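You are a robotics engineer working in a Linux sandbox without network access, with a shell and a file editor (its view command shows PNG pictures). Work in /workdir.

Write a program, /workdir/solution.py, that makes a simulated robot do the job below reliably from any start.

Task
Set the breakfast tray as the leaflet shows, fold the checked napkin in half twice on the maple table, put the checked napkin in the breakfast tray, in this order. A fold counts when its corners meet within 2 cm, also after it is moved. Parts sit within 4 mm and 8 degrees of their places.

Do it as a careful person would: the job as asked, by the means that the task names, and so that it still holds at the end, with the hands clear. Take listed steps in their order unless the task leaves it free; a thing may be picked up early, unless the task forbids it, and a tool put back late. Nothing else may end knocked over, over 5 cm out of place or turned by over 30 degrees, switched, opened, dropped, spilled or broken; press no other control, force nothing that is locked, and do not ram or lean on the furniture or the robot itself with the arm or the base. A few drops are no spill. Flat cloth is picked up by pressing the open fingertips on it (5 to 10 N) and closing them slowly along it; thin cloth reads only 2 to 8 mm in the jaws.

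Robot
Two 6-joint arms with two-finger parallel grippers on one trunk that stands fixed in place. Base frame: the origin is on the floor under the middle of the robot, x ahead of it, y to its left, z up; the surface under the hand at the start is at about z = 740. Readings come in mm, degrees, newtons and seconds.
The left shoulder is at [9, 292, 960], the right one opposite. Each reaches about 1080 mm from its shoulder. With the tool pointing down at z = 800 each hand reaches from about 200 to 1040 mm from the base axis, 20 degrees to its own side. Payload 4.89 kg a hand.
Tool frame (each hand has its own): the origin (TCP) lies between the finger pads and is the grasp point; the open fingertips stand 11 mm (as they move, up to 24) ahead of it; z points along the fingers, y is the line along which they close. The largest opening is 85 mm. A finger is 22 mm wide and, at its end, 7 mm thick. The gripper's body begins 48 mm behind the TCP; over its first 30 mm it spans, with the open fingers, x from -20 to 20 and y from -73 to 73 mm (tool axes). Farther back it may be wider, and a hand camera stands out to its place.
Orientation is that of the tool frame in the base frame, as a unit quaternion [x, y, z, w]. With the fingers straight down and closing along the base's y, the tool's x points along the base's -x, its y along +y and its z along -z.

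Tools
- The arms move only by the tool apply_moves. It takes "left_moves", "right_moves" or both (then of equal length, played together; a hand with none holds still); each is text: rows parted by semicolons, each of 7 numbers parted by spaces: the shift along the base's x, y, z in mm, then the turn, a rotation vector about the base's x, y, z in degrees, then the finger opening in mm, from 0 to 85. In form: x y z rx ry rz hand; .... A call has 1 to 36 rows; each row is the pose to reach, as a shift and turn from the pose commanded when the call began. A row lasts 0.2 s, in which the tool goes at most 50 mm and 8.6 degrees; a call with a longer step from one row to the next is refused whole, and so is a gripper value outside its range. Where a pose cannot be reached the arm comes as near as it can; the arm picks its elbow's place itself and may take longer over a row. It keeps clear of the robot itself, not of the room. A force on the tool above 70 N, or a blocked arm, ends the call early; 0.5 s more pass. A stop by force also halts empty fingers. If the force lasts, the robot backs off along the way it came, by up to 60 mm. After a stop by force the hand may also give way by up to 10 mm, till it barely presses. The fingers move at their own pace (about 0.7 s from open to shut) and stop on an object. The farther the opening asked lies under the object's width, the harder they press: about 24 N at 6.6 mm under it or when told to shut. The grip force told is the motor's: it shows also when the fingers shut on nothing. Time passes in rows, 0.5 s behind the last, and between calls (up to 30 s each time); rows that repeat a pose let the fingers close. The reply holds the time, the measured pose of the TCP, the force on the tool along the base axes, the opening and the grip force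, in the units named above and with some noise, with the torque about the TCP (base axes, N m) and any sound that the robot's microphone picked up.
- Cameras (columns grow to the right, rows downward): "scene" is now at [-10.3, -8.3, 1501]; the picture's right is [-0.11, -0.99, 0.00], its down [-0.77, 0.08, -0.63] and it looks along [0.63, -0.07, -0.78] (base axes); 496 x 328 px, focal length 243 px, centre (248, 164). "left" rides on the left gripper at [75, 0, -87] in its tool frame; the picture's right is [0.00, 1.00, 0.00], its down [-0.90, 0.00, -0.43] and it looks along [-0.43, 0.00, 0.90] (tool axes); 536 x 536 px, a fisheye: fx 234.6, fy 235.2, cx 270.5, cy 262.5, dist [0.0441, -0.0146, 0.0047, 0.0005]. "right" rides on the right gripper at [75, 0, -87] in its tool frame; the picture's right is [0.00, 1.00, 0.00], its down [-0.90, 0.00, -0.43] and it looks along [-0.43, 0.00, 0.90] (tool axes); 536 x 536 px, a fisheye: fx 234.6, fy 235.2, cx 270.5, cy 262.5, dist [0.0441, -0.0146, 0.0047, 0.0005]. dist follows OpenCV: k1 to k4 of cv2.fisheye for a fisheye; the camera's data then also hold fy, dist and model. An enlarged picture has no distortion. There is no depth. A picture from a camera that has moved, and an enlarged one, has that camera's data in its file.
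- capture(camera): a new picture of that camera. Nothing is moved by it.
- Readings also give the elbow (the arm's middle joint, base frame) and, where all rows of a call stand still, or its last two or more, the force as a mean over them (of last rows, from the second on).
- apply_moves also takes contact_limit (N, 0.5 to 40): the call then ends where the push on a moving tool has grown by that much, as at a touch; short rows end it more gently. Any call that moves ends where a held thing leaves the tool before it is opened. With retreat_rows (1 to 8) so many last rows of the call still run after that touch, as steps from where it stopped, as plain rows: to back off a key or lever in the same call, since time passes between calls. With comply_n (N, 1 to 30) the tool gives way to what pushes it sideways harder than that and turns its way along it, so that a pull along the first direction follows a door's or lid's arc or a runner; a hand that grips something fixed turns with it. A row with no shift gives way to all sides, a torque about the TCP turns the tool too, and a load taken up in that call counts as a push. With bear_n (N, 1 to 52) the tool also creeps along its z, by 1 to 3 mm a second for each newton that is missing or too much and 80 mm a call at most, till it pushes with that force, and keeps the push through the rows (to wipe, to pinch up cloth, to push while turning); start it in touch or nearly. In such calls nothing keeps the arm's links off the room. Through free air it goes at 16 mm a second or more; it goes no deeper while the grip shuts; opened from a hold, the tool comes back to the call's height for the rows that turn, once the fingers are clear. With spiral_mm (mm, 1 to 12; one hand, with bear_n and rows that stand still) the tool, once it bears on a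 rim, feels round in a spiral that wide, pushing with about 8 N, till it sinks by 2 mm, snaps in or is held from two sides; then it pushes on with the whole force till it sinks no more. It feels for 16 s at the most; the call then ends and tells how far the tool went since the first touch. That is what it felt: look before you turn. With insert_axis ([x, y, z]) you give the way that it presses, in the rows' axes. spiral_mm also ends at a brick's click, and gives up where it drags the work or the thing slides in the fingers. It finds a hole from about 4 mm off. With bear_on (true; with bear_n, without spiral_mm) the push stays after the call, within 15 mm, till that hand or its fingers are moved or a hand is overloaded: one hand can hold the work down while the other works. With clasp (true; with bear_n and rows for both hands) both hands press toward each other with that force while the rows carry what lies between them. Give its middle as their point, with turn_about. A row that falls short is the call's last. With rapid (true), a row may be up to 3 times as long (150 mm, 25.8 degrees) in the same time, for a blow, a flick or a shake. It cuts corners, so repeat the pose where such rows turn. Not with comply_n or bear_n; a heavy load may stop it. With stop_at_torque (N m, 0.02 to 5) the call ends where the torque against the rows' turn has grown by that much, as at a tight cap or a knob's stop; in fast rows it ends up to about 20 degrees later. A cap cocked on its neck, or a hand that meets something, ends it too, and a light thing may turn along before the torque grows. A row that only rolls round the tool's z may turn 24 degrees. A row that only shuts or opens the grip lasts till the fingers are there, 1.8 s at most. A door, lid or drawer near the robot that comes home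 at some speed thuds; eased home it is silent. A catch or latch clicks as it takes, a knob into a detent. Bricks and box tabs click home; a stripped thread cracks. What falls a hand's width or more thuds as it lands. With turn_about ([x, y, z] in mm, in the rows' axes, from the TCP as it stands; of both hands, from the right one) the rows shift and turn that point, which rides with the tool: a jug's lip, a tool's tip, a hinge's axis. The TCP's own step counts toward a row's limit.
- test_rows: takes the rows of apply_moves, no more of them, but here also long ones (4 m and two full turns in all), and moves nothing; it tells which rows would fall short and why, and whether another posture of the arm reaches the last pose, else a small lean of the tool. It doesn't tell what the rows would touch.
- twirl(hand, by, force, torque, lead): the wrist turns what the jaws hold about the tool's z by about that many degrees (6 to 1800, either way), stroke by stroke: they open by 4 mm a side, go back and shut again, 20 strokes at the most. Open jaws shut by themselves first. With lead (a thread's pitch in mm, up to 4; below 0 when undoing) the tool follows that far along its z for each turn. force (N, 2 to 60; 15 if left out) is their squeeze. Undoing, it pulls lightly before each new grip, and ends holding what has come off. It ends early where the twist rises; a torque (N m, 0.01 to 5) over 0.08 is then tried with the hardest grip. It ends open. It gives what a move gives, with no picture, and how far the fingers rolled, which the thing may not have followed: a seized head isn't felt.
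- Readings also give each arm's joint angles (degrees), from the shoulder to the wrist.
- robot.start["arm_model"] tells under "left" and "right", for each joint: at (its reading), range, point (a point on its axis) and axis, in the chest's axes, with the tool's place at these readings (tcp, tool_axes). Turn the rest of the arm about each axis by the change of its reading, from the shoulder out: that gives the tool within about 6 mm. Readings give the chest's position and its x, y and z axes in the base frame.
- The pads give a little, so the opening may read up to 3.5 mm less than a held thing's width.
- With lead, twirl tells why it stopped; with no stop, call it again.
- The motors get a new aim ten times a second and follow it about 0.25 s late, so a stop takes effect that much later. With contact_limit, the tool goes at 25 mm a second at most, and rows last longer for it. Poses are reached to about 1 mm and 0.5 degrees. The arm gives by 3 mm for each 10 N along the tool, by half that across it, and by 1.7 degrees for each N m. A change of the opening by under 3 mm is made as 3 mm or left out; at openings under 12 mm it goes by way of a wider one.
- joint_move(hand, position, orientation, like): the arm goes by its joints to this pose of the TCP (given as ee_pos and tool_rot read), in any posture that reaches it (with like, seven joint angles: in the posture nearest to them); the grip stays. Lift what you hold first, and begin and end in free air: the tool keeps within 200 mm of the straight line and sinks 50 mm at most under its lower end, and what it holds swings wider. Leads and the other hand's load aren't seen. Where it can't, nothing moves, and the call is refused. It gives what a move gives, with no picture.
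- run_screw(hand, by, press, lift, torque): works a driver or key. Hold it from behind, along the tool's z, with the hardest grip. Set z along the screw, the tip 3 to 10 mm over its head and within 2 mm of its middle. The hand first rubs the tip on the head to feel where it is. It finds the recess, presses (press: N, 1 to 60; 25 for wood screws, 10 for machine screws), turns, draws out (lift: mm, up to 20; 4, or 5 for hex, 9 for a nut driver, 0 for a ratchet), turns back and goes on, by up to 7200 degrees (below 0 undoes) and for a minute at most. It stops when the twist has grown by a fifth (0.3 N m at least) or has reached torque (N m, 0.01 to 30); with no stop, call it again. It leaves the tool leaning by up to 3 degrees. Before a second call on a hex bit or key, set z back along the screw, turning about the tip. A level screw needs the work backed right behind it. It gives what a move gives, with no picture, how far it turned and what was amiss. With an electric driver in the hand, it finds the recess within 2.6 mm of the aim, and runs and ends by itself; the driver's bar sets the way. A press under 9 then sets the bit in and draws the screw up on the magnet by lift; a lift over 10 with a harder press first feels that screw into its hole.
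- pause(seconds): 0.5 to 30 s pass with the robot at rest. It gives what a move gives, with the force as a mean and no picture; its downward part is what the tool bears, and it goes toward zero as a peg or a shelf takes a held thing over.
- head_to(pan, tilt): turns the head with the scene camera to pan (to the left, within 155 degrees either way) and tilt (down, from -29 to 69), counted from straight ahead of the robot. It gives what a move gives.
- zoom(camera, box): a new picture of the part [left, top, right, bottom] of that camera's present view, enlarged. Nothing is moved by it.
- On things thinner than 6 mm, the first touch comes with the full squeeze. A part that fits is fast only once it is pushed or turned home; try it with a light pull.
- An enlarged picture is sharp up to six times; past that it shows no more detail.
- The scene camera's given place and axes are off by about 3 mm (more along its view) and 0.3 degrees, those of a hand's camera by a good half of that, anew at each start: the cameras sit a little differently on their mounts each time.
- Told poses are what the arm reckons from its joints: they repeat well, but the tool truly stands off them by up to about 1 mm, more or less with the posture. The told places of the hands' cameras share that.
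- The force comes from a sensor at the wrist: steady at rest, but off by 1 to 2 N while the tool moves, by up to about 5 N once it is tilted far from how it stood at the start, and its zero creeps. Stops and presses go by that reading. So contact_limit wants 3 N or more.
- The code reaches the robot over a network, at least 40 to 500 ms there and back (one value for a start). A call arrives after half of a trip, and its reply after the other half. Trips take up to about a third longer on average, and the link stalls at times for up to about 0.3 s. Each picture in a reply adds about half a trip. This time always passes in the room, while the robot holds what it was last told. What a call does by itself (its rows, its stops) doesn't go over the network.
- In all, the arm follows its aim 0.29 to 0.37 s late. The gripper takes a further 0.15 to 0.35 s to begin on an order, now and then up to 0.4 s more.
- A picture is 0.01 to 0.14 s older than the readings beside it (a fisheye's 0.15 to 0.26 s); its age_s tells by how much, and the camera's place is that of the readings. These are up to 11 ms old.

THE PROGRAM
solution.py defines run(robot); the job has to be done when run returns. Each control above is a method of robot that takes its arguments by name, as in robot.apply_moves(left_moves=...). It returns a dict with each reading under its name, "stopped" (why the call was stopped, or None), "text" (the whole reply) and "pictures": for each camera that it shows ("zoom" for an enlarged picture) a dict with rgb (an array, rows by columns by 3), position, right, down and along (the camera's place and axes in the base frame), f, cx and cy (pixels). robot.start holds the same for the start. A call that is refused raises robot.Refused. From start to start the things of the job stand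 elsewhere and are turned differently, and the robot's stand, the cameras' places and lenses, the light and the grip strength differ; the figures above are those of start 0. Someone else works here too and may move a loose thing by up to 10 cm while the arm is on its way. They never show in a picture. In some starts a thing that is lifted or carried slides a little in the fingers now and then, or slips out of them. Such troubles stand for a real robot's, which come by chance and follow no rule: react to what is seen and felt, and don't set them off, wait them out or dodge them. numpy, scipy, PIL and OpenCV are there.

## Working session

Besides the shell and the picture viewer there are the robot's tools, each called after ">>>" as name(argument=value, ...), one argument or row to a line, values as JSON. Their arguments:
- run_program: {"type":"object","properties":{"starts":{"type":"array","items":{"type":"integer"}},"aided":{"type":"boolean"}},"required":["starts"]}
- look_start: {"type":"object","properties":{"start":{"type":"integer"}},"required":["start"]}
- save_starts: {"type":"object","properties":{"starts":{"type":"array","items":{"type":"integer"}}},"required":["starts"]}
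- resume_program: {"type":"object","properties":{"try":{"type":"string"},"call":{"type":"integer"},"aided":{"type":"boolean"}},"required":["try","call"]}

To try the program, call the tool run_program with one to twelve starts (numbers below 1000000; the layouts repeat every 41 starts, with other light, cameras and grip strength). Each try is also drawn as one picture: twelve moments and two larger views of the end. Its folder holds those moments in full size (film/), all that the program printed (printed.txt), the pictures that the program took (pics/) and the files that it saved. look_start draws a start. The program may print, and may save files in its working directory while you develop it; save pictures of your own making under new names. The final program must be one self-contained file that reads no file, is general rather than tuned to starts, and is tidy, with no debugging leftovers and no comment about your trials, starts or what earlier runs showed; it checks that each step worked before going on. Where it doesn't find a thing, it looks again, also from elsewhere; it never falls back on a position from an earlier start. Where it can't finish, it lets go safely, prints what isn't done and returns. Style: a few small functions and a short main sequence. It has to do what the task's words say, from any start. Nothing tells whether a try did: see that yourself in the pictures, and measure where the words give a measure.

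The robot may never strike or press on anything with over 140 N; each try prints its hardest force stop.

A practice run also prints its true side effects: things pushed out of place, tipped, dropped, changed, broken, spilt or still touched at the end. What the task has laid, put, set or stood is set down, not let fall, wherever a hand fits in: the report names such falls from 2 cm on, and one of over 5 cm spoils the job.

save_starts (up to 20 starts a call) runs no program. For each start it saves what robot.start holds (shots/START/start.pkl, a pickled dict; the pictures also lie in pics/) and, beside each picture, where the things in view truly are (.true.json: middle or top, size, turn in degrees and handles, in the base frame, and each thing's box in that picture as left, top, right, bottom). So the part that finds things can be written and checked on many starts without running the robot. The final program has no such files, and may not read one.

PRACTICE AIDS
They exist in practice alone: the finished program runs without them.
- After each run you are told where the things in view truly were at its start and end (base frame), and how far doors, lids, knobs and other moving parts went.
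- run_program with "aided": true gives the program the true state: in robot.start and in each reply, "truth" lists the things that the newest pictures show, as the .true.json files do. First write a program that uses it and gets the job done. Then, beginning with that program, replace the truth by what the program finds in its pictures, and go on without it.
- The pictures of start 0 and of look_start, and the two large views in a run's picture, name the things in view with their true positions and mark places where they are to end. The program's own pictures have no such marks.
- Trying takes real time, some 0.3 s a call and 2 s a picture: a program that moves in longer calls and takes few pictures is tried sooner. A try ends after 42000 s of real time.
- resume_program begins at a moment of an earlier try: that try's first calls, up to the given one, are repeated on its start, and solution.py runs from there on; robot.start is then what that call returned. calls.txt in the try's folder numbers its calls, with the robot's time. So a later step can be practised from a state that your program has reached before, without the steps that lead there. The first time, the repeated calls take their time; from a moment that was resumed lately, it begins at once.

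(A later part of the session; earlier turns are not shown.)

>>> run_program(
  starts=[1,3,6,12,13,16,17,18,20,22,23,25],
  aided=true,
)

```text
start 1: the program ran to its end; ended at 873 s after 584 calls; force stops 0; side effects: none; picture: runs/023_start1/film.png
truly, at the start (base frame, mm): breakfast tray middle [684.0, -299.0, 751.0], turned -56.0 degrees; egg cup middle [718.0, 228.0, 766.0], turned -88.0 degrees; boiled egg middle [828.0, 234.0, 772.0], turned -88.0 degrees; egg cup middle [722.0, 148.0, 766.0], turned -88.0 degrees; boiled egg middle [832.0, 154.0, 772.0], turned -88.0 degrees; small salt shaker middle [637.0, 144.0, 772.0], turned -88.0 degrees; small pepper shaker middle [633.0, 224.0, 772.0], turned -88.0 degrees; checked napkin middle [735.0, -46.0, 763.0], its own corners [[808.0, 9.0, 760.0], [773.0, -103.0, 742.0], [769.0, -98.0, 754.0], [650.0, 22.0, 741.0]], 22% lying open; maple table top [722.0, 10.0, 740.0], turned -90.0 degrees; breakfast tray top [652.0, -321.0, 745.0], turned -56.0 degrees; grey side tray middle [738.0, 228.0, 749.0], turned -88.0 degrees; teal t-shirt middle [706.0, 549.0, 777.0], its own corners (two of the hem, then the upper outer ends) [[623.0, 540.0, 746.0], [693.0, 554.0, 745.0], [752.0, 452.0, 745.0], [647.0, 624.0, 745.0]], the middle of its top edge [794.0, 524.0, 746.0], 20% lying open; small white wash tub middle [707.0, 535.0, 782.0], turned -90.0 degrees
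truly, at the end (base frame, mm): breakfast tray middle [685.0, -300.0, 751.0], turned -57.0 degrees; egg cup middle [738.0, -159.0, 767.0], turned -135.0 degrees; boiled egg middle [739.0, -156.0, 797.0], turned -140.0 degrees; egg cup middle [774.0, -213.0, 767.0], turned -140.0 degrees; boiled egg middle [773.0, -215.0, 797.0], turned -135.0 degrees; small salt shaker middle [807.0, -264.0, 773.0], turned -144.0 degrees; small pepper shaker middle [838.0, -311.0, 773.0], turned -151.0 degrees; checked napkin middle [393.0, 234.0, 742.0], its own corners [[364.0, 395.0, 741.0], [320.0, 121.0, 723.0], [296.0, 111.0, 720.0], [365.0, 390.0, 742.0]], 50% lying open; maple table top [722.0, 10.0, 740.0], turned -90.0 degrees; breakfast tray top [653.0, -321.0, 745.0], turned -57.0 degrees; teal t-shirt middle [706.0, 549.0, 777.0], its own corners (two of the hem, then the upper outer ends) [[623.0, 540.0, 746.0], [693.0, 554.0, 745.0], [752.0, 452.0, 745.0], [647.0, 624.0, 745.0]], the middle of its top edge [794.0, 524.0, 746.0], 20% lying open; small white wash tub middle [707.0, 535.0, 782.0], turned -90.0 degrees

start 3: the program ran to its end; ended at 396 s after 240 calls; force stops 0; side effects: none; picture: runs/023_start3/film.png
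truly, at the start (base frame, mm): breakfast tray middle [852.0, -486.0, 751.0], turned -94.0 degrees; egg cup middle [714.0, 206.0, 766.0], turned -87.0 degrees; boiled egg middle [824.0, 214.0, 772.0], turned -87.0 degrees; egg cup middle [719.0, 126.0, 766.0], turned -87.0 degrees; boiled egg middle [829.0, 134.0, 772.0], turned -87.0 degrees; small salt shaker middle [634.0, 121.0, 772.0], turned -87.0 degrees; small pepper shaker middle [629.0, 201.0, 772.0], turned -87.0 degrees; checked napkin middle [672.0, -176.0, 761.0], its own corners [[764.0, -171.0, 743.0], [698.0, -241.0, 741.0], [706.0, -264.0, 748.0], [556.0, -110.0, 741.0]], 25% lying open; maple table top [722.0, -40.0, 740.0], turned -90.0 degrees; breakfast tray top [813.0, -483.0, 745.0], turned -94.0 degrees; grey side tray middle [734.0, 207.0, 749.0], turned -87.0 degrees
truly, at the end (base frame, mm): breakfast tray middle [851.0, -486.0, 751.0], turned -94.0 degrees; egg cup middle [974.0, -472.0, 767.0], turned -94.0 degrees; boiled egg middle [971.0, -473.0, 797.0], turned -83.0 degrees; egg cup middle [979.0, -406.0, 767.0], turned -86.0 degrees; boiled egg middle [977.0, -406.0, 797.0], turned -80.0 degrees; small salt shaker middle [969.0, -532.0, 773.0], turned 147.0 degrees; small pepper shaker middle [630.0, 201.0, 772.0], turned -87.0 degrees; checked napkin middle [432.0, 71.0, 747.0], its own corners [[487.0, -37.0, 741.0], [351.0, -101.0, 743.0], [480.0, 97.0, 741.0], [481.0, 221.0, 742.0]], 52% lying open; maple table top [722.0, -40.0, 740.0], turned -90.0 degrees; breakfast tray top [812.0, -483.0, 745.0], turned -94.0 degrees; teal t-shirt middle [706.0, 499.0, 777.0], its own corners (two of the hem, then the upper outer ends) [[623.0, 490.0, 746.0], [693.0, 504.0, 745.0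], [752.0, 402.0, 745.0], [647.0, 574.0, 745.0]], the middle of its top edge [794.0, 474.0, 746.0], 20% lying open; small white wash tub middle [707.0, 485.0, 782.0], turned -90.0 degrees
truly, parts that move: trash can lid turns from 0 (shut) to 94 (open) degrees: -0 at the start, -0 to -0 on the way, -0 at the end

start 6: the program ran to its end; ended at 831 s after 481 calls; force stops 0; side effects: none; picture: runs/023_start6/film.png
truly, at the start (base frame, mm): breakfast tray middle [862.0, -451.0, 751.0], turned 80.0 degrees; egg cup middle [734.0, 235.0, 766.0], turned -91.0 degrees; boiled egg middle [844.0, 235.0, 772.0], turned -91.0 degrees; egg cup middle [733.0, 155.0, 766.0], turned -91.0 degrees; boiled egg middle [843.0, 155.0, 772.0], turned -91.0 degrees; small salt shaker middle [648.0, 156.0, 772.0], turned -91.0 degrees; small pepper shaker middle [649.0, 236.0, 772.0], turned -91.0 degrees; checked napkin middle [700.0, -134.0, 762.0], its own corners [[771.0, -73.0, 741.0], [723.0, -185.0, 741.0], [722.0, -200.0, 765.0], [624.0, -43.0, 741.0]], 24% lying open; maple table top [722.0, 10.0, 740.0], turned -90.0 degrees; breakfast tray top [900.0, -458.0, 745.0], turned 80.0 degrees; grey side tray middle [754.0, 235.0, 749.0], turned -91.0 degrees
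truly, at the end (base frame, mm): breakfast tray middle [862.0, -451.0, 751.0], turned 80.0 degrees; egg cup middle [728.0, -517.0, 767.0], turned -100.0 degrees; boiled egg middle [725.0, -518.0, 797.0], turned -96.0 degrees; egg cup middle [738.0, -451.0, 767.0], turned -97.0 degrees; boiled egg middle [740.0, -449.0, 797.0], turned -92.0 degrees; small salt shaker middle [750.0, -392.0, 773.0], turned -100.0 degrees; small pepper shaker middle [760.0, -337.0, 773.0], turned -104.0 degrees; checked napkin middle [469.0, 124.0, 750.0], its own corners [[540.0, -36.0, 741.0], [456.0, 149.0, 741.0], [519.0, 210.0, 744.0], [404.0, 21.0, 754.0]], 37% lying open; maple table top [722.0, 10.0, 740.0], turned -90.0 degrees; breakfast tray top [900.0, -458.0, 745.0], turned 80.0 degrees; teal t-shirt middle [706.0, 549.0, 777.0], its own corners (two of the hem, then the upper outer ends) [[623.0, 540.0, 746.0], [693.0, 554.0, 745.0], [752.0, 452.0, 745.0], [647.0, 624.0, 745.0]], the middle of its top edge [794.0, 524.0, 746.0], 20% lying open; small white wash tub middle [707.0, 535.0, 782.0], turned -90.0 degrees
truly, parts that move: trash can lid turns from 0 (shut) to 94 (open) degrees: -0 at the start, -0 to -0 on the way, -0 at the end

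start 12: the program ran to its end; ended at 856 s after 589 calls; force stops 0; side effects: none; picture: runs/023_start12/film.png
truly, at the start (base frame, mm): breakfast tray middle [727.0, -546.0, 751.0], turned -22.0 degrees; egg cup middle [709.0, 98.0, 766.0], turned -91.0 degrees; boiled egg middle [819.0, 97.0, 772.0], turned -91.0 degrees; egg cup middle [708.0, 18.0, 766.0], turned -91.0 degrees; boiled egg middle [818.0, 17.0, 772.0], turned -91.0 degrees; small salt shaker middle [623.0, 19.0, 772.0], turned -91.0 degrees; small pepper shaker middle [624.0, 99.0, 772.0], turned -91.0 degrees; checked napkin middle [739.0, -268.0, 764.0], its own corners [[790.0, -209.0, 753.0], [768.0, -333.0, 741.0], [781.0, -354.0, 752.0], [650.0, -244.0, 741.0]], 22% lying open; maple table top [722.0, -140.0, 740.0], turned -90.0 degrees; breakfast tray top [712.0, -583.0, 745.0], turned -22.0 degrees; grey side tray middle [729.0, 97.0, 749.0], turned -91.0 degrees
truly, at the end (base frame, mm): breakfast tray middle [727.0, -546.0, 751.0], turned -22.0 degrees; egg cup middle [689.0, -400.0, 767.0], turned -127.0 degrees; boiled egg middle [687.0, -399.0, 797.0], turned -124.0 degrees; egg cup middle [751.0, -425.0, 767.0], turned -126.0 degrees; boiled egg middle [750.0, -423.0, 797.0], turned -122.0 degrees; small salt shaker middle [807.0, -448.0, 773.0], turned -131.0 degrees; small pepper shaker middle [859.0, -469.0, 773.0], turned -134.0 degrees; checked napkin middle [396.0, 239.0, 743.0], its own corners [[293.0, 119.0, 735.0], [292.0, 119.0, 743.0], [381.0, 395.0, 743.0], [371.0, 396.0, 744.0]], 49% lying open; maple table top [722.0, -140.0, 740.0], turned -90.0 degrees; breakfast tray top [712.0, -582.0, 745.0], turned -22.0 degrees; teal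 t-shirt middle [705.0, 400.0, 777.0], its own corners (two of the hem, then the upper outer ends) [[623.0, 390.0, 746.0], [693.0, 404.0, 745.0], [752.0, 302.0, 745.0], [647.0, 474.0, 745.0]], the middle of its top edge [794.0, 374.0, 746.0], 20% lying open; small white wash tub middle [707.0, 385.0, 782.0], turned -90.0 degrees

start 13: the program ran to its end; ended at 835 s after 485 calls; force stops 0; side effects: none; picture: runs/023_start13/film.png
truly, at the start (base frame, mm): breakfast tray middle [687.0, -573.0, 751.0], turned -94.0 degrees; egg cup middle [769.0, 100.0, 766.0], turned -92.0 degrees; boiled egg middle [879.0, 97.0, 772.0], turned -92.0 degrees; egg cup middle [766.0, 20.0, 766.0], turned -92.0 degrees; boiled egg middle [876.0, 17.0, 772.0], turned -92.0 degrees; small salt shaker middle [681.0, 23.0, 772.0], turned -92.0 degrees; small pepper shaker middle [684.0, 103.0, 772.0], turned -92.0 degrees; checked napkin middle [835.0, -255.0, 762.0], its own corners [[903.0, -227.0, 754.0], [853.0, -318.0, 741.0], [863.0, -338.0, 741.0], [762.0, -228.0, 741.0]], 21% lying open; maple table top [772.0, -140.0, 740.0], turned -90.0 degrees; breakfast tray top [648.0, -570.0, 745.0], turned -94.0 degrees; grey side tray middle [789.0, 99.0, 749.0], turned -92.0 degrees
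truly, at the end (base frame, mm): breakfast tray middle [687.0, -573.0, 751.0], turned -94.0 degrees; egg cup middle [814.0, -494.0, 767.0], turned 178.0 degrees; boiled egg middle [816.0, -496.0, 797.0], turned -173.0 degrees; egg cup middle [809.0, -559.0, 767.0], turned -179.0 degrees; boiled egg middle [810.0, -556.0, 797.0], turned -161.0 degrees; small salt shaker middle [805.0, -620.0, 773.0], turned -174.0 degrees; small pepper shaker middle [801.0, -675.0, 773.0], turned -177.0 degrees; checked napkin middle [497.0, 4.0, 750.0], its own corners [[386.0, 96.0, 741.0], [506.0, -126.0, 741.0], [501.0, -109.0, 751.0], [400.0, 64.0, 747.0]], 37% lying open; maple table top [772.0, -140.0, 740.0], turned -90.0 degrees; breakfast tray top [648.0, -570.0, 745.0], turned -94.0 degrees
truly, parts that move: trash can lid turns from 0 (shut) to 94 (open) degrees: -0 at the start, -0 to -0 on the way, -0 at the end

start 16: the program ran to its end; ended at 835 s after 426 calls; force stops 0; side effects: none; picture: runs/023_start16/film.png
truly, at the start (base frame, mm): breakfast tray middle [717.0, -450.0, 751.0], turned -6.0 degrees; egg cup middle [723.0, 139.0, 766.0], turned -95.0 degrees; boiled egg middle [833.0, 131.0, 772.0], turned -95.0 degrees; egg cup middle [716.0, 60.0, 766.0], turned -95.0 degrees; boiled egg middle [826.0, 51.0, 772.0], turned -95.0 degrees; small salt shaker middle [631.0, 67.0, 772.0], turned -95.0 degrees; small pepper shaker middle [638.0, 147.0, 772.0], turned -95.0 degrees; checked napkin middle [698.0, -156.0, 759.0], its own corners [[765.0, -105.0, 742.0], [721.0, -214.0, 741.0], [735.0, -211.0, 745.0], [596.0, -68.0, 741.0]], 24% lying open; maple table top [722.0, -90.0, 740.0], turned -90.0 degrees; breakfast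 tray top [712.0, -489.0, 745.0], turned -6.0 degrees; grey side tray middle [743.0, 138.0, 749.0], turned -95.0 degrees
truly, at the end (base frame, mm): breakfast tray middle [717.0, -450.0, 751.0], turned -6.0 degrees; egg cup middle [641.0, -320.0, 767.0], turned -125.0 degrees; boiled egg middle [640.0, -322.0, 797.0], turned -123.0 degrees; egg cup middle [707.0, -328.0, 767.0], turned -125.0 degrees; boiled egg middle [707.0, -330.0, 797.0], turned -158.0 degrees; small salt shaker middle [767.0, -334.0, 773.0], turned -129.0 degrees; small pepper shaker middle [823.0, -341.0, 773.0], turned -134.0 degrees; checked napkin middle [422.0, -56.0, 749.0], its own corners [[458.0, 115.0, 757.0], [456.0, -72.0, 743.0], [459.0, -242.0, 757.0], [392.0, -44.0, 740.0]], 43% lying open; maple table top [722.0, -90.0, 740.0], turned -90.0 degrees; breakfast tray top [712.0, -489.0, 745.0], turned -6.0 degrees; teal t-shirt middle [705.0, 450.0, 777.0], its own corners (two of the hem, then the upper outer ends) [[623.0, 440.0, 746.0], [693.0, 454.0, 745.0], [752.0, 352.0, 745.0], [647.0, 524.0, 745.0]], the middle of its top edge [794.0, 424.0, 746.0], 20% lying open; small white wash tub middle [707.0, 435.0, 782.0], turned -90.0 degrees

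start 17: the program ran to its end; ended at 829 s after 586 calls; force stops 0; side effects: none; picture: runs/023_start17/film.png
truly, at the start (base frame, mm): breakfast tray middle [723.0, -439.0, 751.0], turned 28.0 degrees; egg cup middle [722.0, 137.0, 766.0], turned -86.0 degrees; boiled egg middle [832.0, 146.0, 772.0], turned -86.0 degrees; egg cup middle [727.0, 57.0, 766.0], turned -86.0 degrees; boiled egg middle [837.0, 66.0, 772.0], turned -86.0 degrees; small salt shaker middle [643.0, 52.0, 772.0], turned -86.0 degrees; small pepper shaker middle [637.0, 132.0, 772.0], turned -86.0 degrees; checked napkin middle [799.0, -161.0, 762.0], its own corners [[863.0, -111.0, 742.0], [819.0, -224.0, 741.0], [838.0, -225.0, 741.0], [715.0, -90.0, 741.0]], 21% lying open; maple table top [722.0, -90.0, 740.0], turned -90.0 degrees; breakfast tray top [741.0, -474.0, 745.0], turned 28.0 degrees; grey side tray middle [742.0, 138.0, 749.0], turned -86.0 degrees
truly, at the end (base frame, mm): breakfast tray middle [723.0, -439.0, 751.0], turned 28.0 degrees; egg cup middle [588.0, -372.0, 767.0], turned -125.0 degrees; boiled egg middle [586.0, -373.0, 797.0], turned -112.0 degrees; egg cup middle [647.0, -342.0, 767.0], turned -116.0 degrees; boiled egg middle [647.0, -340.0, 797.0], turned -105.0 degrees; small salt shaker middle [701.0, -315.0, 773.0], turned -115.0 degrees; small pepper shaker middle [750.0, -289.0, 773.0], turned -116.0 degrees; checked napkin middle [398.0, 241.0, 742.0], its own corners [[298.0, 118.0, 738.0], [300.0, 121.0, 742.0], [366.0, 399.0, 745.0], [364.0, 393.0, 744.0]], 51% lying open; maple table top [722.0, -90.0, 740.0], turned -90.0 degrees; breakfast tray top [741.0, -474.0, 745.0], turned 28.0 degrees; teal t-shirt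 middle [706.0, 449.0, 777.0], its own corners (two of the hem, then the upper outer ends) [[623.0, 440.0, 746.0], [693.0, 454.0, 745.0], [752.0, 352.0, 745.0], [647.0, 524.0, 745.0]], the middle of its top edge [794.0, 424.0, 746.0], 20% lying open; small white wash tub middle [707.0, 435.0, 782.0], turned -90.0 degrees

start 18: the program ran to its end; ended at 868 s after 604 calls; force stops 0; side effects: none; picture: runs/023_start18/film.png
truly, at the start (base frame, mm): breakfast tray middle [680.0, -494.0, 751.0], turned -30.0 degrees; egg cup middle [710.0, 129.0, 766.0], turned -87.0 degrees; boiled egg middle [820.0, 135.0, 772.0], turned -87.0 degrees; egg cup middle [714.0, 49.0, 766.0], turned -87.0 degrees; boiled egg middle [824.0, 55.0, 772.0], turned -87.0 degrees; small salt shaker middle [629.0, 45.0, 772.0], turned -87.0 degrees; small pepper shaker middle [626.0, 124.0, 772.0], turned -87.0 degrees; checked napkin middle [731.0, -172.0, 758.0], its own corners [[807.0, -162.0, 756.0], [756.0, -248.0, 741.0], [761.0, -279.0, 742.0], [728.0, -82.0, 748.0]], 23% lying open; maple table top [722.0, -90.0, 740.0], turned -90.0 degrees; breakfast tray top [660.0, -527.0, 745.0], turned -30.0 degrees; grey side tray middle [730.0, 129.0, 749.0], turned -87.0 degrees
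truly, at the end (base frame, mm): breakfast tray middle [680.0, -494.0, 751.0], turned -30.0 degrees; egg cup middle [665.0, -344.0, 767.0], turned -120.0 degrees; boiled egg middle [667.0, -343.0, 796.0], turned 11.0 degrees; egg cup middle [722.0, -378.0, 767.0], turned -131.0 degrees; boiled egg middle [720.0, -376.0, 797.0], turned -116.0 degrees; small salt shaker middle [774.0, -410.0, 773.0], turned -126.0 degrees; small pepper shaker middle [823.0, -437.0, 773.0], turned -127.0 degrees; checked napkin middle [398.0, 234.0, 742.0], its own corners [[299.0, 119.0, 716.0], [295.0, 115.0, 733.0], [373.0, 393.0, 743.0], [378.0, 393.0, 741.0]], 50% lying open; maple table top [722.0, -90.0, 740.0], turned -90.0 degrees; breakfast tray top [660.0, -527.0, 745.0], turned -30.0 degrees; teal t-shirt middle [705.0, 450.0, 777.0], its own corners (two of the hem, then the upper outer ends) [[623.0, 440.0, 746.0], [693.0, 454.0, 745.0], [752.0, 352.0, 745.0], [647.0, 524.0, 745.0]], the middle of its top edge [794.0, 424.0, 746.0], 20% lying open; small white wash tub middle [707.0, 435.0, 782.0], turned -90.0 degrees

start 20: the program ran to its end; ended at 835 s after 489 calls; force stops 0; side effects: none; picture: runs/023_start20/film.png
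truly, at the start (base frame, mm): breakfast tray middle [710.0, -597.0, 751.0], turned -74.0 degrees; egg cup middle [787.0, 80.0, 766.0], turned -90.0 degrees; boiled egg middle [897.0, 81.0, 772.0], turned -90.0 degrees; egg cup middle [787.0, 0.0, 766.0], turned -90.0 degrees; boiled egg middle [897.0, 1.0, 772.0], turned -90.0 degrees; small salt shaker middle [702.0, 0.0, 772.0], turned -90.0 degrees; small pepper shaker middle [702.0, 80.0, 772.0], turned -90.0 degrees; checked napkin middle [789.0, -221.0, 759.0], its own corners [[846.0, -169.0, 769.0], [819.0, -269.0, 741.0], [825.0, -319.0, 741.0], [702.0, -149.0, 741.0]], 26% lying open; maple table top [772.0, -140.0, 740.0], turned -90.0 degrees; breakfast tray top [673.0, -608.0, 745.0], turned -74.0 degrees; grey side tray middle [807.0, 80.0, 749.0], turned -90.0 degrees
truly, at the end (base frame, mm): breakfast tray middle [710.0, -597.0, 751.0], turned -74.0 degrees; egg cup middle [802.0, -477.0, 767.0], turned -154.0 degrees; boiled egg middle [804.0, -478.0, 797.0], turned -148.0 degrees; egg cup middle [821.0, -541.0, 767.0], turned -149.0 degrees; boiled egg middle [823.0, -540.0, 797.0], turned -144.0 degrees; small salt shaker middle [837.0, -599.0, 773.0], turned -153.0 degrees; small pepper shaker middle [852.0, -653.0, 773.0], turned -156.0 degrees; checked napkin middle [503.0, -3.0, 748.0], its own corners [[507.0, -38.0, 741.0], [502.0, 185.0, 742.0], [516.0, -39.0, 742.0], [494.0, -185.0, 741.0]], 60% lying open; maple table top [772.0, -140.0, 740.0], turned -90.0 degrees; breakfast tray top [673.0, -608.0, 745.0], turned -74.0 degrees
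truly, parts that move: trash can lid turns from 0 (shut) to 94 (open) degrees: -0 at the start, -0 to -0 on the way, -0 at the end

start 22: the program ran to its end; ended at 836 s after 496 calls; force stops 0; side effects: none; picture: runs/023_start22/film.png
truly, at the start (base frame, mm): breakfast tray middle [704.0, -456.0, 751.0], turned -29.0 degrees; egg cup middle [737.0, 130.0, 766.0], turned -90.0 degrees; boiled egg middle [847.0, 131.0, 772.0], turned -90.0 degrees; egg cup middle [737.0, 50.0, 766.0], turned -90.0 degrees; boiled egg middle [847.0, 51.0, 772.0], turned -90.0 degrees; small salt shaker middle [652.0, 50.0, 772.0], turned -90.0 degrees; small pepper shaker middle [652.0, 130.0, 772.0], turned -90.0 degrees; checked napkin middle [770.0, -217.0, 763.0], its own corners [[836.0, -177.0, 754.0], [796.0, -285.0, 741.0], [816.0, -281.0, 743.0], [683.0, -202.0, 741.0]], 20% lying open; maple table top [722.0, -90.0, 740.0], turned -90.0 degrees; breakfast tray top [685.0, -490.0, 745.0], turned -29.0 degrees; grey side tray middle [757.0, 130.0, 749.0], turned -90.0 degrees; small white wash tub middle [707.0, 435.0, 782.0], turned -90.0 degrees; teal t-shirt middle [705.0, 450.0, 777.0], its own corners (two of the hem, then the upper outer ends) [[623.0, 440.0, 746.0], [693.0, 454.0, 745.0], [752.0, 352.0, 745.0], [647.0, 524.0, 745.0]], the middle of its top edge [794.0, 424.0, 746.0], 20% lying open
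truly, at the end (base frame, mm): breakfast tray middle [702.0, -456.0, 751.0], turned -29.0 degrees; egg cup middle [682.0, -308.0, 767.0], turned -120.0 degrees; boiled egg middle [682.0, -305.0, 797.0], turned -117.0 degrees; egg cup middle [741.0, -339.0, 767.0], turned -119.0 degrees; boiled egg middle [743.0, -338.0, 797.0], turned -113.0 degrees; small salt shaker middle [794.0, -368.0, 773.0], turned -124.0 degrees; small pepper shaker middle [842.0, -396.0, 773.0], turned -130.0 degrees; checked napkin middle [457.0, -137.0, 746.0], its own corners [[421.0, 34.0, 751.0], [527.0, -77.0, 741.0], [442.0, -240.0, 741.0], [430.0, -163.0, 741.0]], 51% lying open; maple table top [722.0, -90.0, 740.0], turned -90.0 degrees; breakfast tray top [684.0, -490.0, 745.0], turned -29.0 degrees; teal t-shirt middle [705.0, 450.0, 777.0], its own corners (two of the hem, then the upper outer ends) [[623.0, 440.0, 746.0], [693.0, 454.0, 745.0], [752.0, 352.0, 745.0], [647.0, 524.0, 745.0]], the middle of its top edge [794.0, 424.0, 746.0], 20% lying open; small white wash tub middle [707.0, 435.0, 782.0], turned -90.0 degrees

start 23: the program ran to its end; ended at 574 s after 371 calls; force stops 0; side effects: none; picture: runs/023_start23/film.png
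truly, at the start (base frame, mm): breakfast tray middle [794.0, -478.0, 751.0], turned 90.0 degrees; egg cup middle [770.0, 73.0, 766.0], turned -87.0 degrees; boiled egg middle [880.0, 80.0, 772.0], turned -87.0 degrees; egg cup middle [774.0, -7.0, 766.0], turned -87.0 degrees; boiled egg middle [884.0, 0.0, 772.0], turned -87.0 degrees; small salt shaker middle [689.0, -11.0, 772.0], turned -87.0 degrees; small pepper shaker middle [685.0, 69.0, 772.0], turned -87.0 degrees; checked napkin middle [768.0, -175.0, 763.0], its own corners [[834.0, -137.0, 772.0], [792.0, -246.0, 742.0], [809.0, -256.0, 741.0], [688.0, -139.0, 741.0]], 21% lying open; maple table top [772.0, -140.0, 740.0], turned -90.0 degrees; breakfast tray top [833.0, -478.0, 745.0], turned 90.0 degrees; teal t-shirt middle [756.0, 399.0, 777.0], its own corners (two of the hem, then the upper outer ends) [[673.0, 390.0, 746.0], [743.0, 404.0, 745.0], [802.0, 302.0, 745.0], [697.0, 474.0, 745.0]], the middle of its top edge [844.0, 373.0, 746.0], 20% lying open; small white wash tub middle [757.0, 385.0, 782.0], turned -90.0 degrees
truly, at the end (base frame, mm): breakfast tray middle [794.0, -478.0, 751.0], turned 90.0 degrees; egg cup middle [674.0, -501.0, 767.0], turned -168.0 degrees; boiled egg middle [672.0, -499.0, 797.0], turned -158.0 degrees; egg cup middle [674.0, -567.0, 767.0], turned -154.0 degrees; boiled egg middle [676.0, -567.0, 797.0], turned -153.0 degrees; small salt shaker middle [673.0, -441.0, 773.0], turned -166.0 degrees; small pepper shaker middle [672.0, -384.0, 773.0], turned -81.0 degrees; checked napkin middle [832.0, -484.0, 752.0], its own corners [[908.0, -437.0, 747.0], [895.0, -424.0, 760.0], [898.0, -415.0, 766.0], [898.0, -426.0, 757.0]], 26% lying open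; maple table top [772.0, -140.0, 740.0], turned -90.0 degrees; breakfast tray top [833.0, -478.0, 745.0], turned 90.0 degrees

start 25: the program ran to its end; ended at 829 s after 643 calls; force stops 0; side effects: none; picture: runs/023_start25/film.png
truly, at the start (base frame, mm): breakfast tray middle [569.0, -589.0, 751.0], turned -107.0 degrees; egg cup middle [728.0, 84.0, 766.0], turned -90.0 degrees; boiled egg middle [838.0, 84.0, 772.0], turned -90.0 degrees; egg cup middle [727.0, 4.0, 766.0], turned -90.0 degrees; boiled egg middle [837.0, 4.0, 772.0], turned -90.0 degrees; small salt shaker middle [642.0, 4.0, 772.0], turned -90.0 degrees; small pepper shaker middle [643.0, 84.0, 772.0], turned -90.0 degrees; checked napkin middle [733.0, -218.0, 760.0], its own corners [[800.0, -180.0, 741.0], [757.0, -273.0, 741.0], [783.0, -277.0, 742.0], [636.0, -211.0, 741.0]], 21% lying open; maple table top [722.0, -140.0, 740.0], turned -90.0 degrees; breakfast tray top [532.0, -578.0, 745.0], turned -107.0 degrees; teal t-shirt middle [705.0, 400.0, 777.0], its own corners (two of the hem, then the upper outer ends) [[623.0, 390.0, 746.0], [693.0, 404.0, 745.0], [752.0, 302.0, 745.0], [647.0, 474.0, 745.0]], the middle of its top edge [794.0, 374.0, 746.0], 20% lying open; small white wash tub middle [707.0, 385.0, 782.0], turned -90.0 degrees
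truly, at the end (base frame, mm): breakfast tray middle [569.0, -589.0, 751.0], turned -107.0 degrees; egg cup middle [691.0, -602.0, 767.0], turned -104.0 degrees; boiled egg middle [693.0, -602.0, 797.0], turned -87.0 degrees; egg cup middle [710.0, -539.0, 767.0], turned -99.0 degrees; boiled egg middle [708.0, -541.0, 797.0], turned -93.0 degrees; small salt shaker middle [673.0, -660.0, 773.0], turned 170.0 degrees; small pepper shaker middle [657.0, -714.0, 773.0], turned 166.0 degrees; checked napkin middle [398.0, 242.0, 742.0], its own corners [[363.0, 397.0, 741.0], [378.0, 366.0, 745.0], [305.0, 120.0, 726.0], [302.0, 123.0, 742.0]], 50% lying open; maple table top [722.0, -140.0, 740.0], turned -90.0 degrees; breakfast tray top [532.0, -578.0, 745.0], turned -107.0 degrees; teal t-shirt middle [705.0, 400.0, 777.0], its own corners (two of the hem, then the upper outer ends) [[623.0, 390.0, 746.0], [693.0, 404.0, 745.0], [752.0, 302.0, 745.0], [647.0, 474.0, 745.0]], the middle of its top edge [794.0, 374.0, 746.0], 20% lying open; small white wash tub middle [707.0, 385.0, 782.0], turned -90.0 degrees
truly, parts that move: trash can lid turns from 0 (shut) to 94 (open) degrees: -0 at the start, -0 to -0 on the way, -0 at the end
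```

```bash
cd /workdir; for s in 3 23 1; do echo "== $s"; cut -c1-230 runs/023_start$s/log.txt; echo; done
```

```text
== 3

check v1 call 14 t 13 real 60 open 0.25 top 62 [96, 25, 215, 217, 110, 193] a 0.26 box [121, 155] stray 46 pinch [1.9] trail right
look v2 call 28 t 44 real 344 open 0.52 top 30 [150, 236, 124, 258, 134, 347] a 0.53 box [288, 158] stray 49 CLEARED edge -2
calib [-1.5,0.7] [-3.7,0.8] [0.3,-0.2]
egg cu t55 c35 found [-12.5,2.5] tilt 12 see [-0.1,0.8] w 48.1  w 48.1 seat [1,-0.1] False high [0.7,-0.2,0.9]  sits [1.4,2]
egg cu t88 c52 found [-12.3,0.4] tilt 11 see [0.5,0.6] w 47.7  w 46.6 seat [-1.4,-1] False high [-0.2,0.1,-1]  sits [2,2.4]
egg    t121 c69 found [-16.9,0.1] tilt 13 see [1.3,0.8] w 41.4  w 41.4 seat [1.4,0.3] [1.4,2] high [-0.6,-0.1,5.2]  rel [0,1,5]
    egg [1.2,0.4,-0.1] [1.1,7.3] 7.4 true 7 turn w 41.4
    egg [-1.4,-1.8,0.2] [-6.3,-1] 6.4 true 7 sits [2.8,1.9]
egg    t187 c107 found [-17.5,-1] tilt 23 see [2.9,1.7] w 41.4  w 41.4 seat [-0.4,0.3] [2,2.4] high [0,0,6.4]  rel [0,0,7]
    egg [1.7,-1.8,-2.3] [-2.3,17.5] 17.6 true 14 turn w 39.6
    egg [-2.6,-3,-0] [-11.5,-4.7] 12.4 true 13 turn w 40.3
    egg [-2.6,-2.4,-0.2] [-5.3,-1.1] 5.4 true 7 sits [3,3.4]
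salt s t278 c160 found [-11.3,1.6] tilt 12 see [0.6,1.5] w 30.0  [STOP call 167: stopped in row 21 (right hand): the held thing left the tool; the comm] w 24.1 seat [-2.2,-1.8] False
salt s t309 c182 found ?
salt s t329 c203 found [-5.6,2.4] tilt 12 see [1,0] w 29.6  w 29.6 seat [-1.9,-1.5] False [STOP call 216: stopped in row 2 (right hand): it sank and bears again, or is held fro] high [-0.5,-1.9,0.7]  NOT SEEN
END Trouble('no loose salt shaker is to be seen')
 t 395.9 real 1676

== 23

check v1 call 14 t 11 real 57 open 0.21 top 69 [121, 20, 168, 149, 125, 149] a 0.23 box [108, 139] stray 36 pinch [4.9] pinch [4.9] pinch [2.7] trail right
look v2 call 40 t 63 real 574 open 0.33 top 42 [87, 39, 145, 129, 63, 184] a 0.34 box [174, 178] stray 32 CLEARED edge -2
calib [-1.2,-1.8] [0.7,-4.1] [-0.3,-1.1]
egg cu t72 c47 found [-5.9,2] tilt 0 see [0.9,0.7] w 48.3  w 47.5 seat [1.5,-1.2] False high [0.8,-0.4,1.2]  sits [1.2,-0.7]
egg cu t100 c64 found [-5.1,-0] tilt 0 see [1,0.8] w 48.3  w 48.3 seat [-0.6,0.2] False high [0.4,-0.3,1.4]  sits [1.7,-1.5]
egg    t127 c81 found [-10.4,0] tilt 9 see [1.8,1.3] w 40.8  w 40.0 seat [1.3,-0.8] [1.2,-0.7] high [-0.1,-0.2,4.8]  rel [0,0,5]
    egg [0.2,2.4,0.6] [5,5.2] 7.2 true 7 turn w 41.6
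    egg [1.4,1.8,0.6] [4,1.1] 4.2 true 4 sits [-0.9,-1.9]
egg    t187 c119 found [-5.2,0.2] tilt 18 see [1.1,1.4] w 41.3  w 40.8 seat [-0.4,0.1] [1.7,-1.5] high [0.5,-0.6,6.3]  rel [1,-1,6]
    egg [1.1,1,0.5] [7.5,0.2] 7.5 true 7 turn w 41.6
    egg [-2.1,3.8,0.6] [-2.9,8.2] 8.7 true 9 turn w 41.6
    egg [-2.3,4.1,0.6] [-2.2,4.1] 4.7 true 5 sits [3.2,-4.1]
salt s t267 c172 found [-4.7,0.4] tilt 0 see [1.4,0.8] w 29.7  w 29.7 seat [-2.2,1.8] False high [-0.3,-0.5,1]  sits [0.6,-0.3]
pepper t293 c189 found [-4.4,-0.4] tilt 0 see [1.2,0.8] w 29.7  w 29.7 seat [-1.8,2.4] False high [-0.3,0.4,2]  sits [1.4,0.9]
TRAY DONE real 1550
look v3 call 210 t 322 real 1567 open 0.33 top 42 [87, 39, 145, 129, 63, 184] a 0.34 box [174, 179] stray 33 pinch [2.4] trail right
look v4 call 224 t 348 real 1814 open 0.69 top 27 [257, 270, 248, 124, 144, 363] a 0.69 box [296, 209] stray 54 pinch [3.5, 1.9] hold 170>170/170 c0 turn -52/-52 w [1.9, 1.9]
look v5 call 241 t 377 real 2076 open 0.62 top 31 [288, 91, 267, 127, 298, 297] a 0.64 box [289, 187] stray 7 [[-48,150,1],[-60,-138,1],[31,-137,2],[77,126,3]] pinch [1.9, 1.9] hold 258>263/263 c2 turn -2/-2 w [1.9, 1.9]
half v7 call 252 t 399 real 2287 open 0.62 top 119 [292, 188, 287, 198, 353, 342] w [1.9, 1.9] seen [[29.0, 137.0], [35.0, -148.0]] true [[206,147,90],[204,-145,91],[38,-151,4],[30,136,1]]
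look v8 call 261 t 411 real 2423 open 0.47 top 23 [292, 5, 292, 5, 294, 290] a 0.48 box [296, 140] stray 4 [[-4,147,3],[0,-145,1],[5,-147,1],[0,145,1]]
check v9 call 271 t 428 real 2556 open 0.49 top 23 [292, 6, 294, 5, 296, 290] a 0.49 box [298, 141] stray 6 [[-3,148,2],[-1,-144,1],[4,-148,1],[1,146,1]]
check v10 call 281 t 441 real 2628 open 0.49 top 23 [291, 7, 293, 4, 295, 289] a 0.49 box [297, 140] stray 5 [[34,143,2],[-37,-139,-2],[-33,-144,-4],[37,140,1]] tip [346. 118.] edge -0 [[72,286,2],[1,4,-2],[5,-1,-4],[75,283,1]]
 scooped t 454 w [1.9, 84.8] [286, 8, 287, 4, 288, 285] [[32,140,1],[-37,-137,16],[-30,-141,14],[36,138,1]] at [384. 258.] pinch [0.0] pinch [2.7]
half v12 call 303 t 487 real 3161 open 0.33 top 143 [234, 7, 228, 14, 236, 227] w [1.9, 1.6] seen [[37.0, 53.0], [45.0, -88.0]] true [[40,55,1],[228,71,139],[228,65,143],[41,48,13]]
check v13 call 315 t 504 real 3366 open 0.25 top 31 [15, 5, 14, 9, 18, 9] a 0.26 box [149, 150] stray 13 [[7,3,1],[-3,-1,11],[-8,1,11],[5,-2,8]] TRAY AGAIN
check v14 call 334 t 523 real 3480 open 0.26 top 30 [14, 6, 15, 8, 18, 9] a 0.26 box [149, 151] stray 14 [[8,3,1],[-3,0,9],[-9,1,8],[5,-3,6]]
check v15 call 344 t 534 real 3550 open 0.26 top 31 [11, 9, 14, 9, 18, 6] a 0.26 box [149, 151] stray 14 [[7,2,1],[-1,0,8],[-10,1,7],[3,-4,6]] tip [ 351. -118.] edge -1 [[16,0,1],[8,-2,8],[-1,-1,7],[12,-6,6]]
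 scooped t 544 w [85.3, 2.4] [16, 7, 14, 12, 22, 8] [[6,4,0],[-2,0,13],[-8,-1,15],[4,-4,8]] at [ 360. -119.]
check v16 call 361 t 564 real 3866 open 0.26 top 36 [23, 11, 14, 18, 31, 5] a 0.27 box [154, 149] stray 12 [[8,-12,7],[-5,2,20],[-2,10,26],[-2,0,17]] TRAY AGAIN STOWED off [-9. -6.]
DONE t 574.2 real 3903

== 1

check v1 call 14 t 11 real 49 open 0.22 top 62 [119, 14, 169, 160, 114, 175] a 0.23 box [125, 163] stray 23 pinch [4.8] pinch [7.1] pinch [6.4] trail right
look v2 call 40 t 62 real 603 open 0.31 top 44 [227, 46, 93, 134, 215, 123] a 0.31 box [186, 122] stray 40 CLEARED edge 0
calib [-0.6,-1.3] [-4.5,5.9] [-0.5,0.9]
egg cu t70 c47 found [-2.3,4.1] tilt 0 see [0,-0.1] w 48.1  w 48.1 seat [0.5,-0.2] False high [0.1,-0.1,1.3]  sits [1.2,0.4]
egg cu t96 c64 found [-0.7,3] tilt 11 see [0.6,-0.1] w 47.1  [STOP call 71: stopped in row 6 (right hand): the held thing left the tool; the comma] w 42.3 seat [-0.6,0.2] False
egg cu t117 c78 found [-1.1,3.3] tilt 9 see [0.5,0.5] w 43.7 MISS
egg cu t134 c88 found [-1.8,4.1] tilt 0 see [0.5,0.3] w 48.3  w 48.3 seat [-0.3,0.2] False high [0.6,-0,0.4]  sits [1.6,0.2]
egg    t160 c105 found [-5.2,1.3] tilt 18 see [1.5,0.1] w 41.6  w 41.6 seat [-0,0] [1.2,0.4] high [0.5,-0.4,6.3]  rel [1,-1,6]
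    egg [-1,2.9,-0.1] [-1.1,8.4] 8.4 true 9 turn w 41.6
    egg [-0.3,3,-0] [0.3,2.1] 2.1 true 2 sits [1.7,-3]
egg    t213 c143 found [0.7,2.9] tilt 30 see [1.4,0.7] w 41.6  w 41.6 seat [0.4,0.2] [1.6,0.2] high [0.2,0,7.6]  rel [0,0,8]
    egg [-0,4.2,-1] [8.7,13.2] 15.8 true 15 turn w 42.1
    egg [-0.8,-0,-0.7] [1.1,-8.6] 8.7 true 9 turn w 41.6
    egg [6.5,4,-5.4] [-5.8,-9.1] 10.8 true 7 turn w 42.1
    egg [1.3,2.2,-1.2] [-0.4,16.3] 16.3 true 16 turn w 41.6
    egg [2.1,2.6,-0.7] [-0.6,4.8] 4.9 true 4 sits [-1.2,-1.8]
salt s t328 c226 found [-3,3.8] tilt 0 see [0.2,0.9] w 29.9  w 29.9 seat [0.5,-1.3] False high [-0.2,0.3,0.6]  sits [1.5,0]
pepper t355 c243 found [-2.2,4.1] tilt 0 see [0.5,1] w 29.9  w 29.9 seat [0.2,-1.5] False high [-0.6,0.1,1.4]  sits [0.9,-0.4]
TRAY DONE real 1847
look v3 call 264 t 384 real 1864 open 0.31 top 44 [227, 46, 93, 134, 215, 123] a 0.30 box [184, 122] stray 40 pinch [2.1] trail right
look v4 call 278 t 409 real 2146 open 0.39 top 42 [169, 208, 171, 218, 366, 49] a 0.37 box [167, 189] stray 118
look v5 call 283 t 412 real 2161 open 0.39 top 42 [169, 208, 171, 218, 366, 49] a 0.38 box [164, 196] stray 130 pinch [1.6] trail right
look v6 call 297 t 437 real 2377 open 0.44 top 30 [164, 242, 229, 160, 384, 34] a 0.44 box [296, 116] stray 70 pinch [2.1] trail right
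look v7 call 311 t 464 real 2636 open 0.48 top 28 [241, 199, 221, 173, 389, 87] a 0.48 box [343, 106] stray 57 pinch [2.1] trail right
look v8 call 325 t 490 real 2882 open 0.41 top 32 [259, 137, 213, 159, 366, 139] a 0.40 box [265, 121] stray 78 pinch [2.1] trail right
look v9 call 339 t 517 real 3163 open 0.4 top 26 [200, 155, 143, 243, 334, 47] a 0.39 box [227, 134] stray 72 pinch [2.1] trail right
look v10 call 353 t 542 real 3397 open 0.49 top 34 [133, 217, 241, 178, 346, 142] a 0.49 box [231, 185] stray 56 pinch [2.1, 2.8] hold 190>202/249 c1 turn 25/25 w [2.1, 2.8]
look v11 call 371 t 572 real 3708 open 0.56 top 33 [272, 64, 250, 116, 281, 268] a 0.57 box [278, 178] stray 11 [[-66,135,1],[-24,-134,1],[40,-126,6],[50,124,2]] pinch [2.1, 2.1] hold 241>249/249 c1 turn 10/10 w [2.1, 2.1]
look v12 call 388 t 599 real 4020 open 0.54 top 28 [279, 92, 282, 99, 326, 263] a 0.54 box [289, 158] stray 25 pinch [2.1, 2.1] hold 255>263/263 c2 turn 8/8 w [2.1, 2.1]
half v14 call 399 t 619 real 4209 open 0.64 top 119 [287, 198, 295, 193, 358, 344] w [2.1, 2.1] seen [[34.0, 154.0], [29.0, -135.0]] true [[34,154,4],[30,-133,1],[204,-148,92],[208,147,90]]
look v15 call 408 t 631 real 4345 open 0.5 top 19 [288, 4, 290, 4, 290, 288] a 0.49 box [293, 143] stray 4 [[-2,144,1],[1,-144,1],[-2,-146,3],[2,144,2]]
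check v16 call 418 t 645 real 4454 open 0.51 top 19 [292, 3, 291, 4, 291, 292] a 0.50 box [296, 143] stray 4 [[-2,146,1],[2,-146,1],[-1,-145,2],[2,146,2]]
check v17 call 428 t 656 real 4528 open 0.5 top 19 [288, 17, 289, 5, 290, 287] a 0.50 box [296, 144] stray 6 [[30,141,1],[-26,-141,-16],[-40,-140,-6],[34,139,2]] tip [298. 118.] edge 0 [[69,286,1],[13,4,-16],[-1,5,-6],[73,284,2]] 
 scooped t 669 w [2.1, 85.1] [279, 23, 282, 6, 288, 273] [[30,140,1],[-22,-134,1],[-40,-139,15],[31,134,2]] at [337. 261.] pinch [0.0] pinch [0.0] pinch [0.0]
check v18 call 464 t 714 real 5191 open 0.51 top 16 [281, 31, 290, 6, 296, 276]
look v20 call 478 t 724 real 5236 open 0.51 top 16 [281, 31, 290, 6, 296, 276] a 0.50 box [297, 145] stray 3 [[30,142,1],[-16,-135,-16],[-44,-144,-5],[30,136,2]]
check v21 call 488 t 735 real 5318 open 0.51 top 16 [279, 26, 287, 6, 292, 273] a 0.50 box [292, 146] stray 4 [[29,141,1],[-19,-133,-13],[-40,-143,-2],[30,135,2]] tip [297. 116.] edge 0 [[69,285,1],[21,11,-13],[0,1,-2],[70,279,2]]
 scooped t 748 w [2.1, 85.1] [278, 25, 286, 6, 292, 272] [[31,140,1],[-22,-132,1],[-39,-142,17],[31,134,2]] at [336. 260.] pinch [0.0] pinch [0.0] pinch [0.0]
check v22 call 524 t 792 real 5955 open 0.51 top 16 [281, 29, 292, 5, 296, 276]
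look v24 call 538 t 802 real 5998 open 0.51 top 16 [281, 29, 292, 5, 296, 276] a 0.50 box [297, 145] stray 3 [[30,142,1],[-18,-134,-15],[-43,-145,-4],[31,137,2]]
check v25 call 548 t 814 real 6063 open 0.51 top 16 [277, 27, 285, 6, 291, 271] a 0.50 box [292, 146] stray 4 [[29,140,1],[-18,-132,-11],[-39,-142,2],[29,134,2]] tip [299. 115.] edge 0 [[67,285,1],[20,12,-11],[-1,2,2],[67,279,2]] 
 scooped t 826 w [2.1, 84.9] [273, 25, 281, 6, 287, 268] [[28,138,1],[-21,-130,2],[-37,-140,19],[29,132,2]] at [336. 258.] pinch [0.0] pinch [0.0] pinch [0.0]
check v26 call 583 t 870 real 6609 open 0.5 top 16 [278, 26, 288, 5, 293, 273]
END Enough()
 t 873.0 real 6617
```

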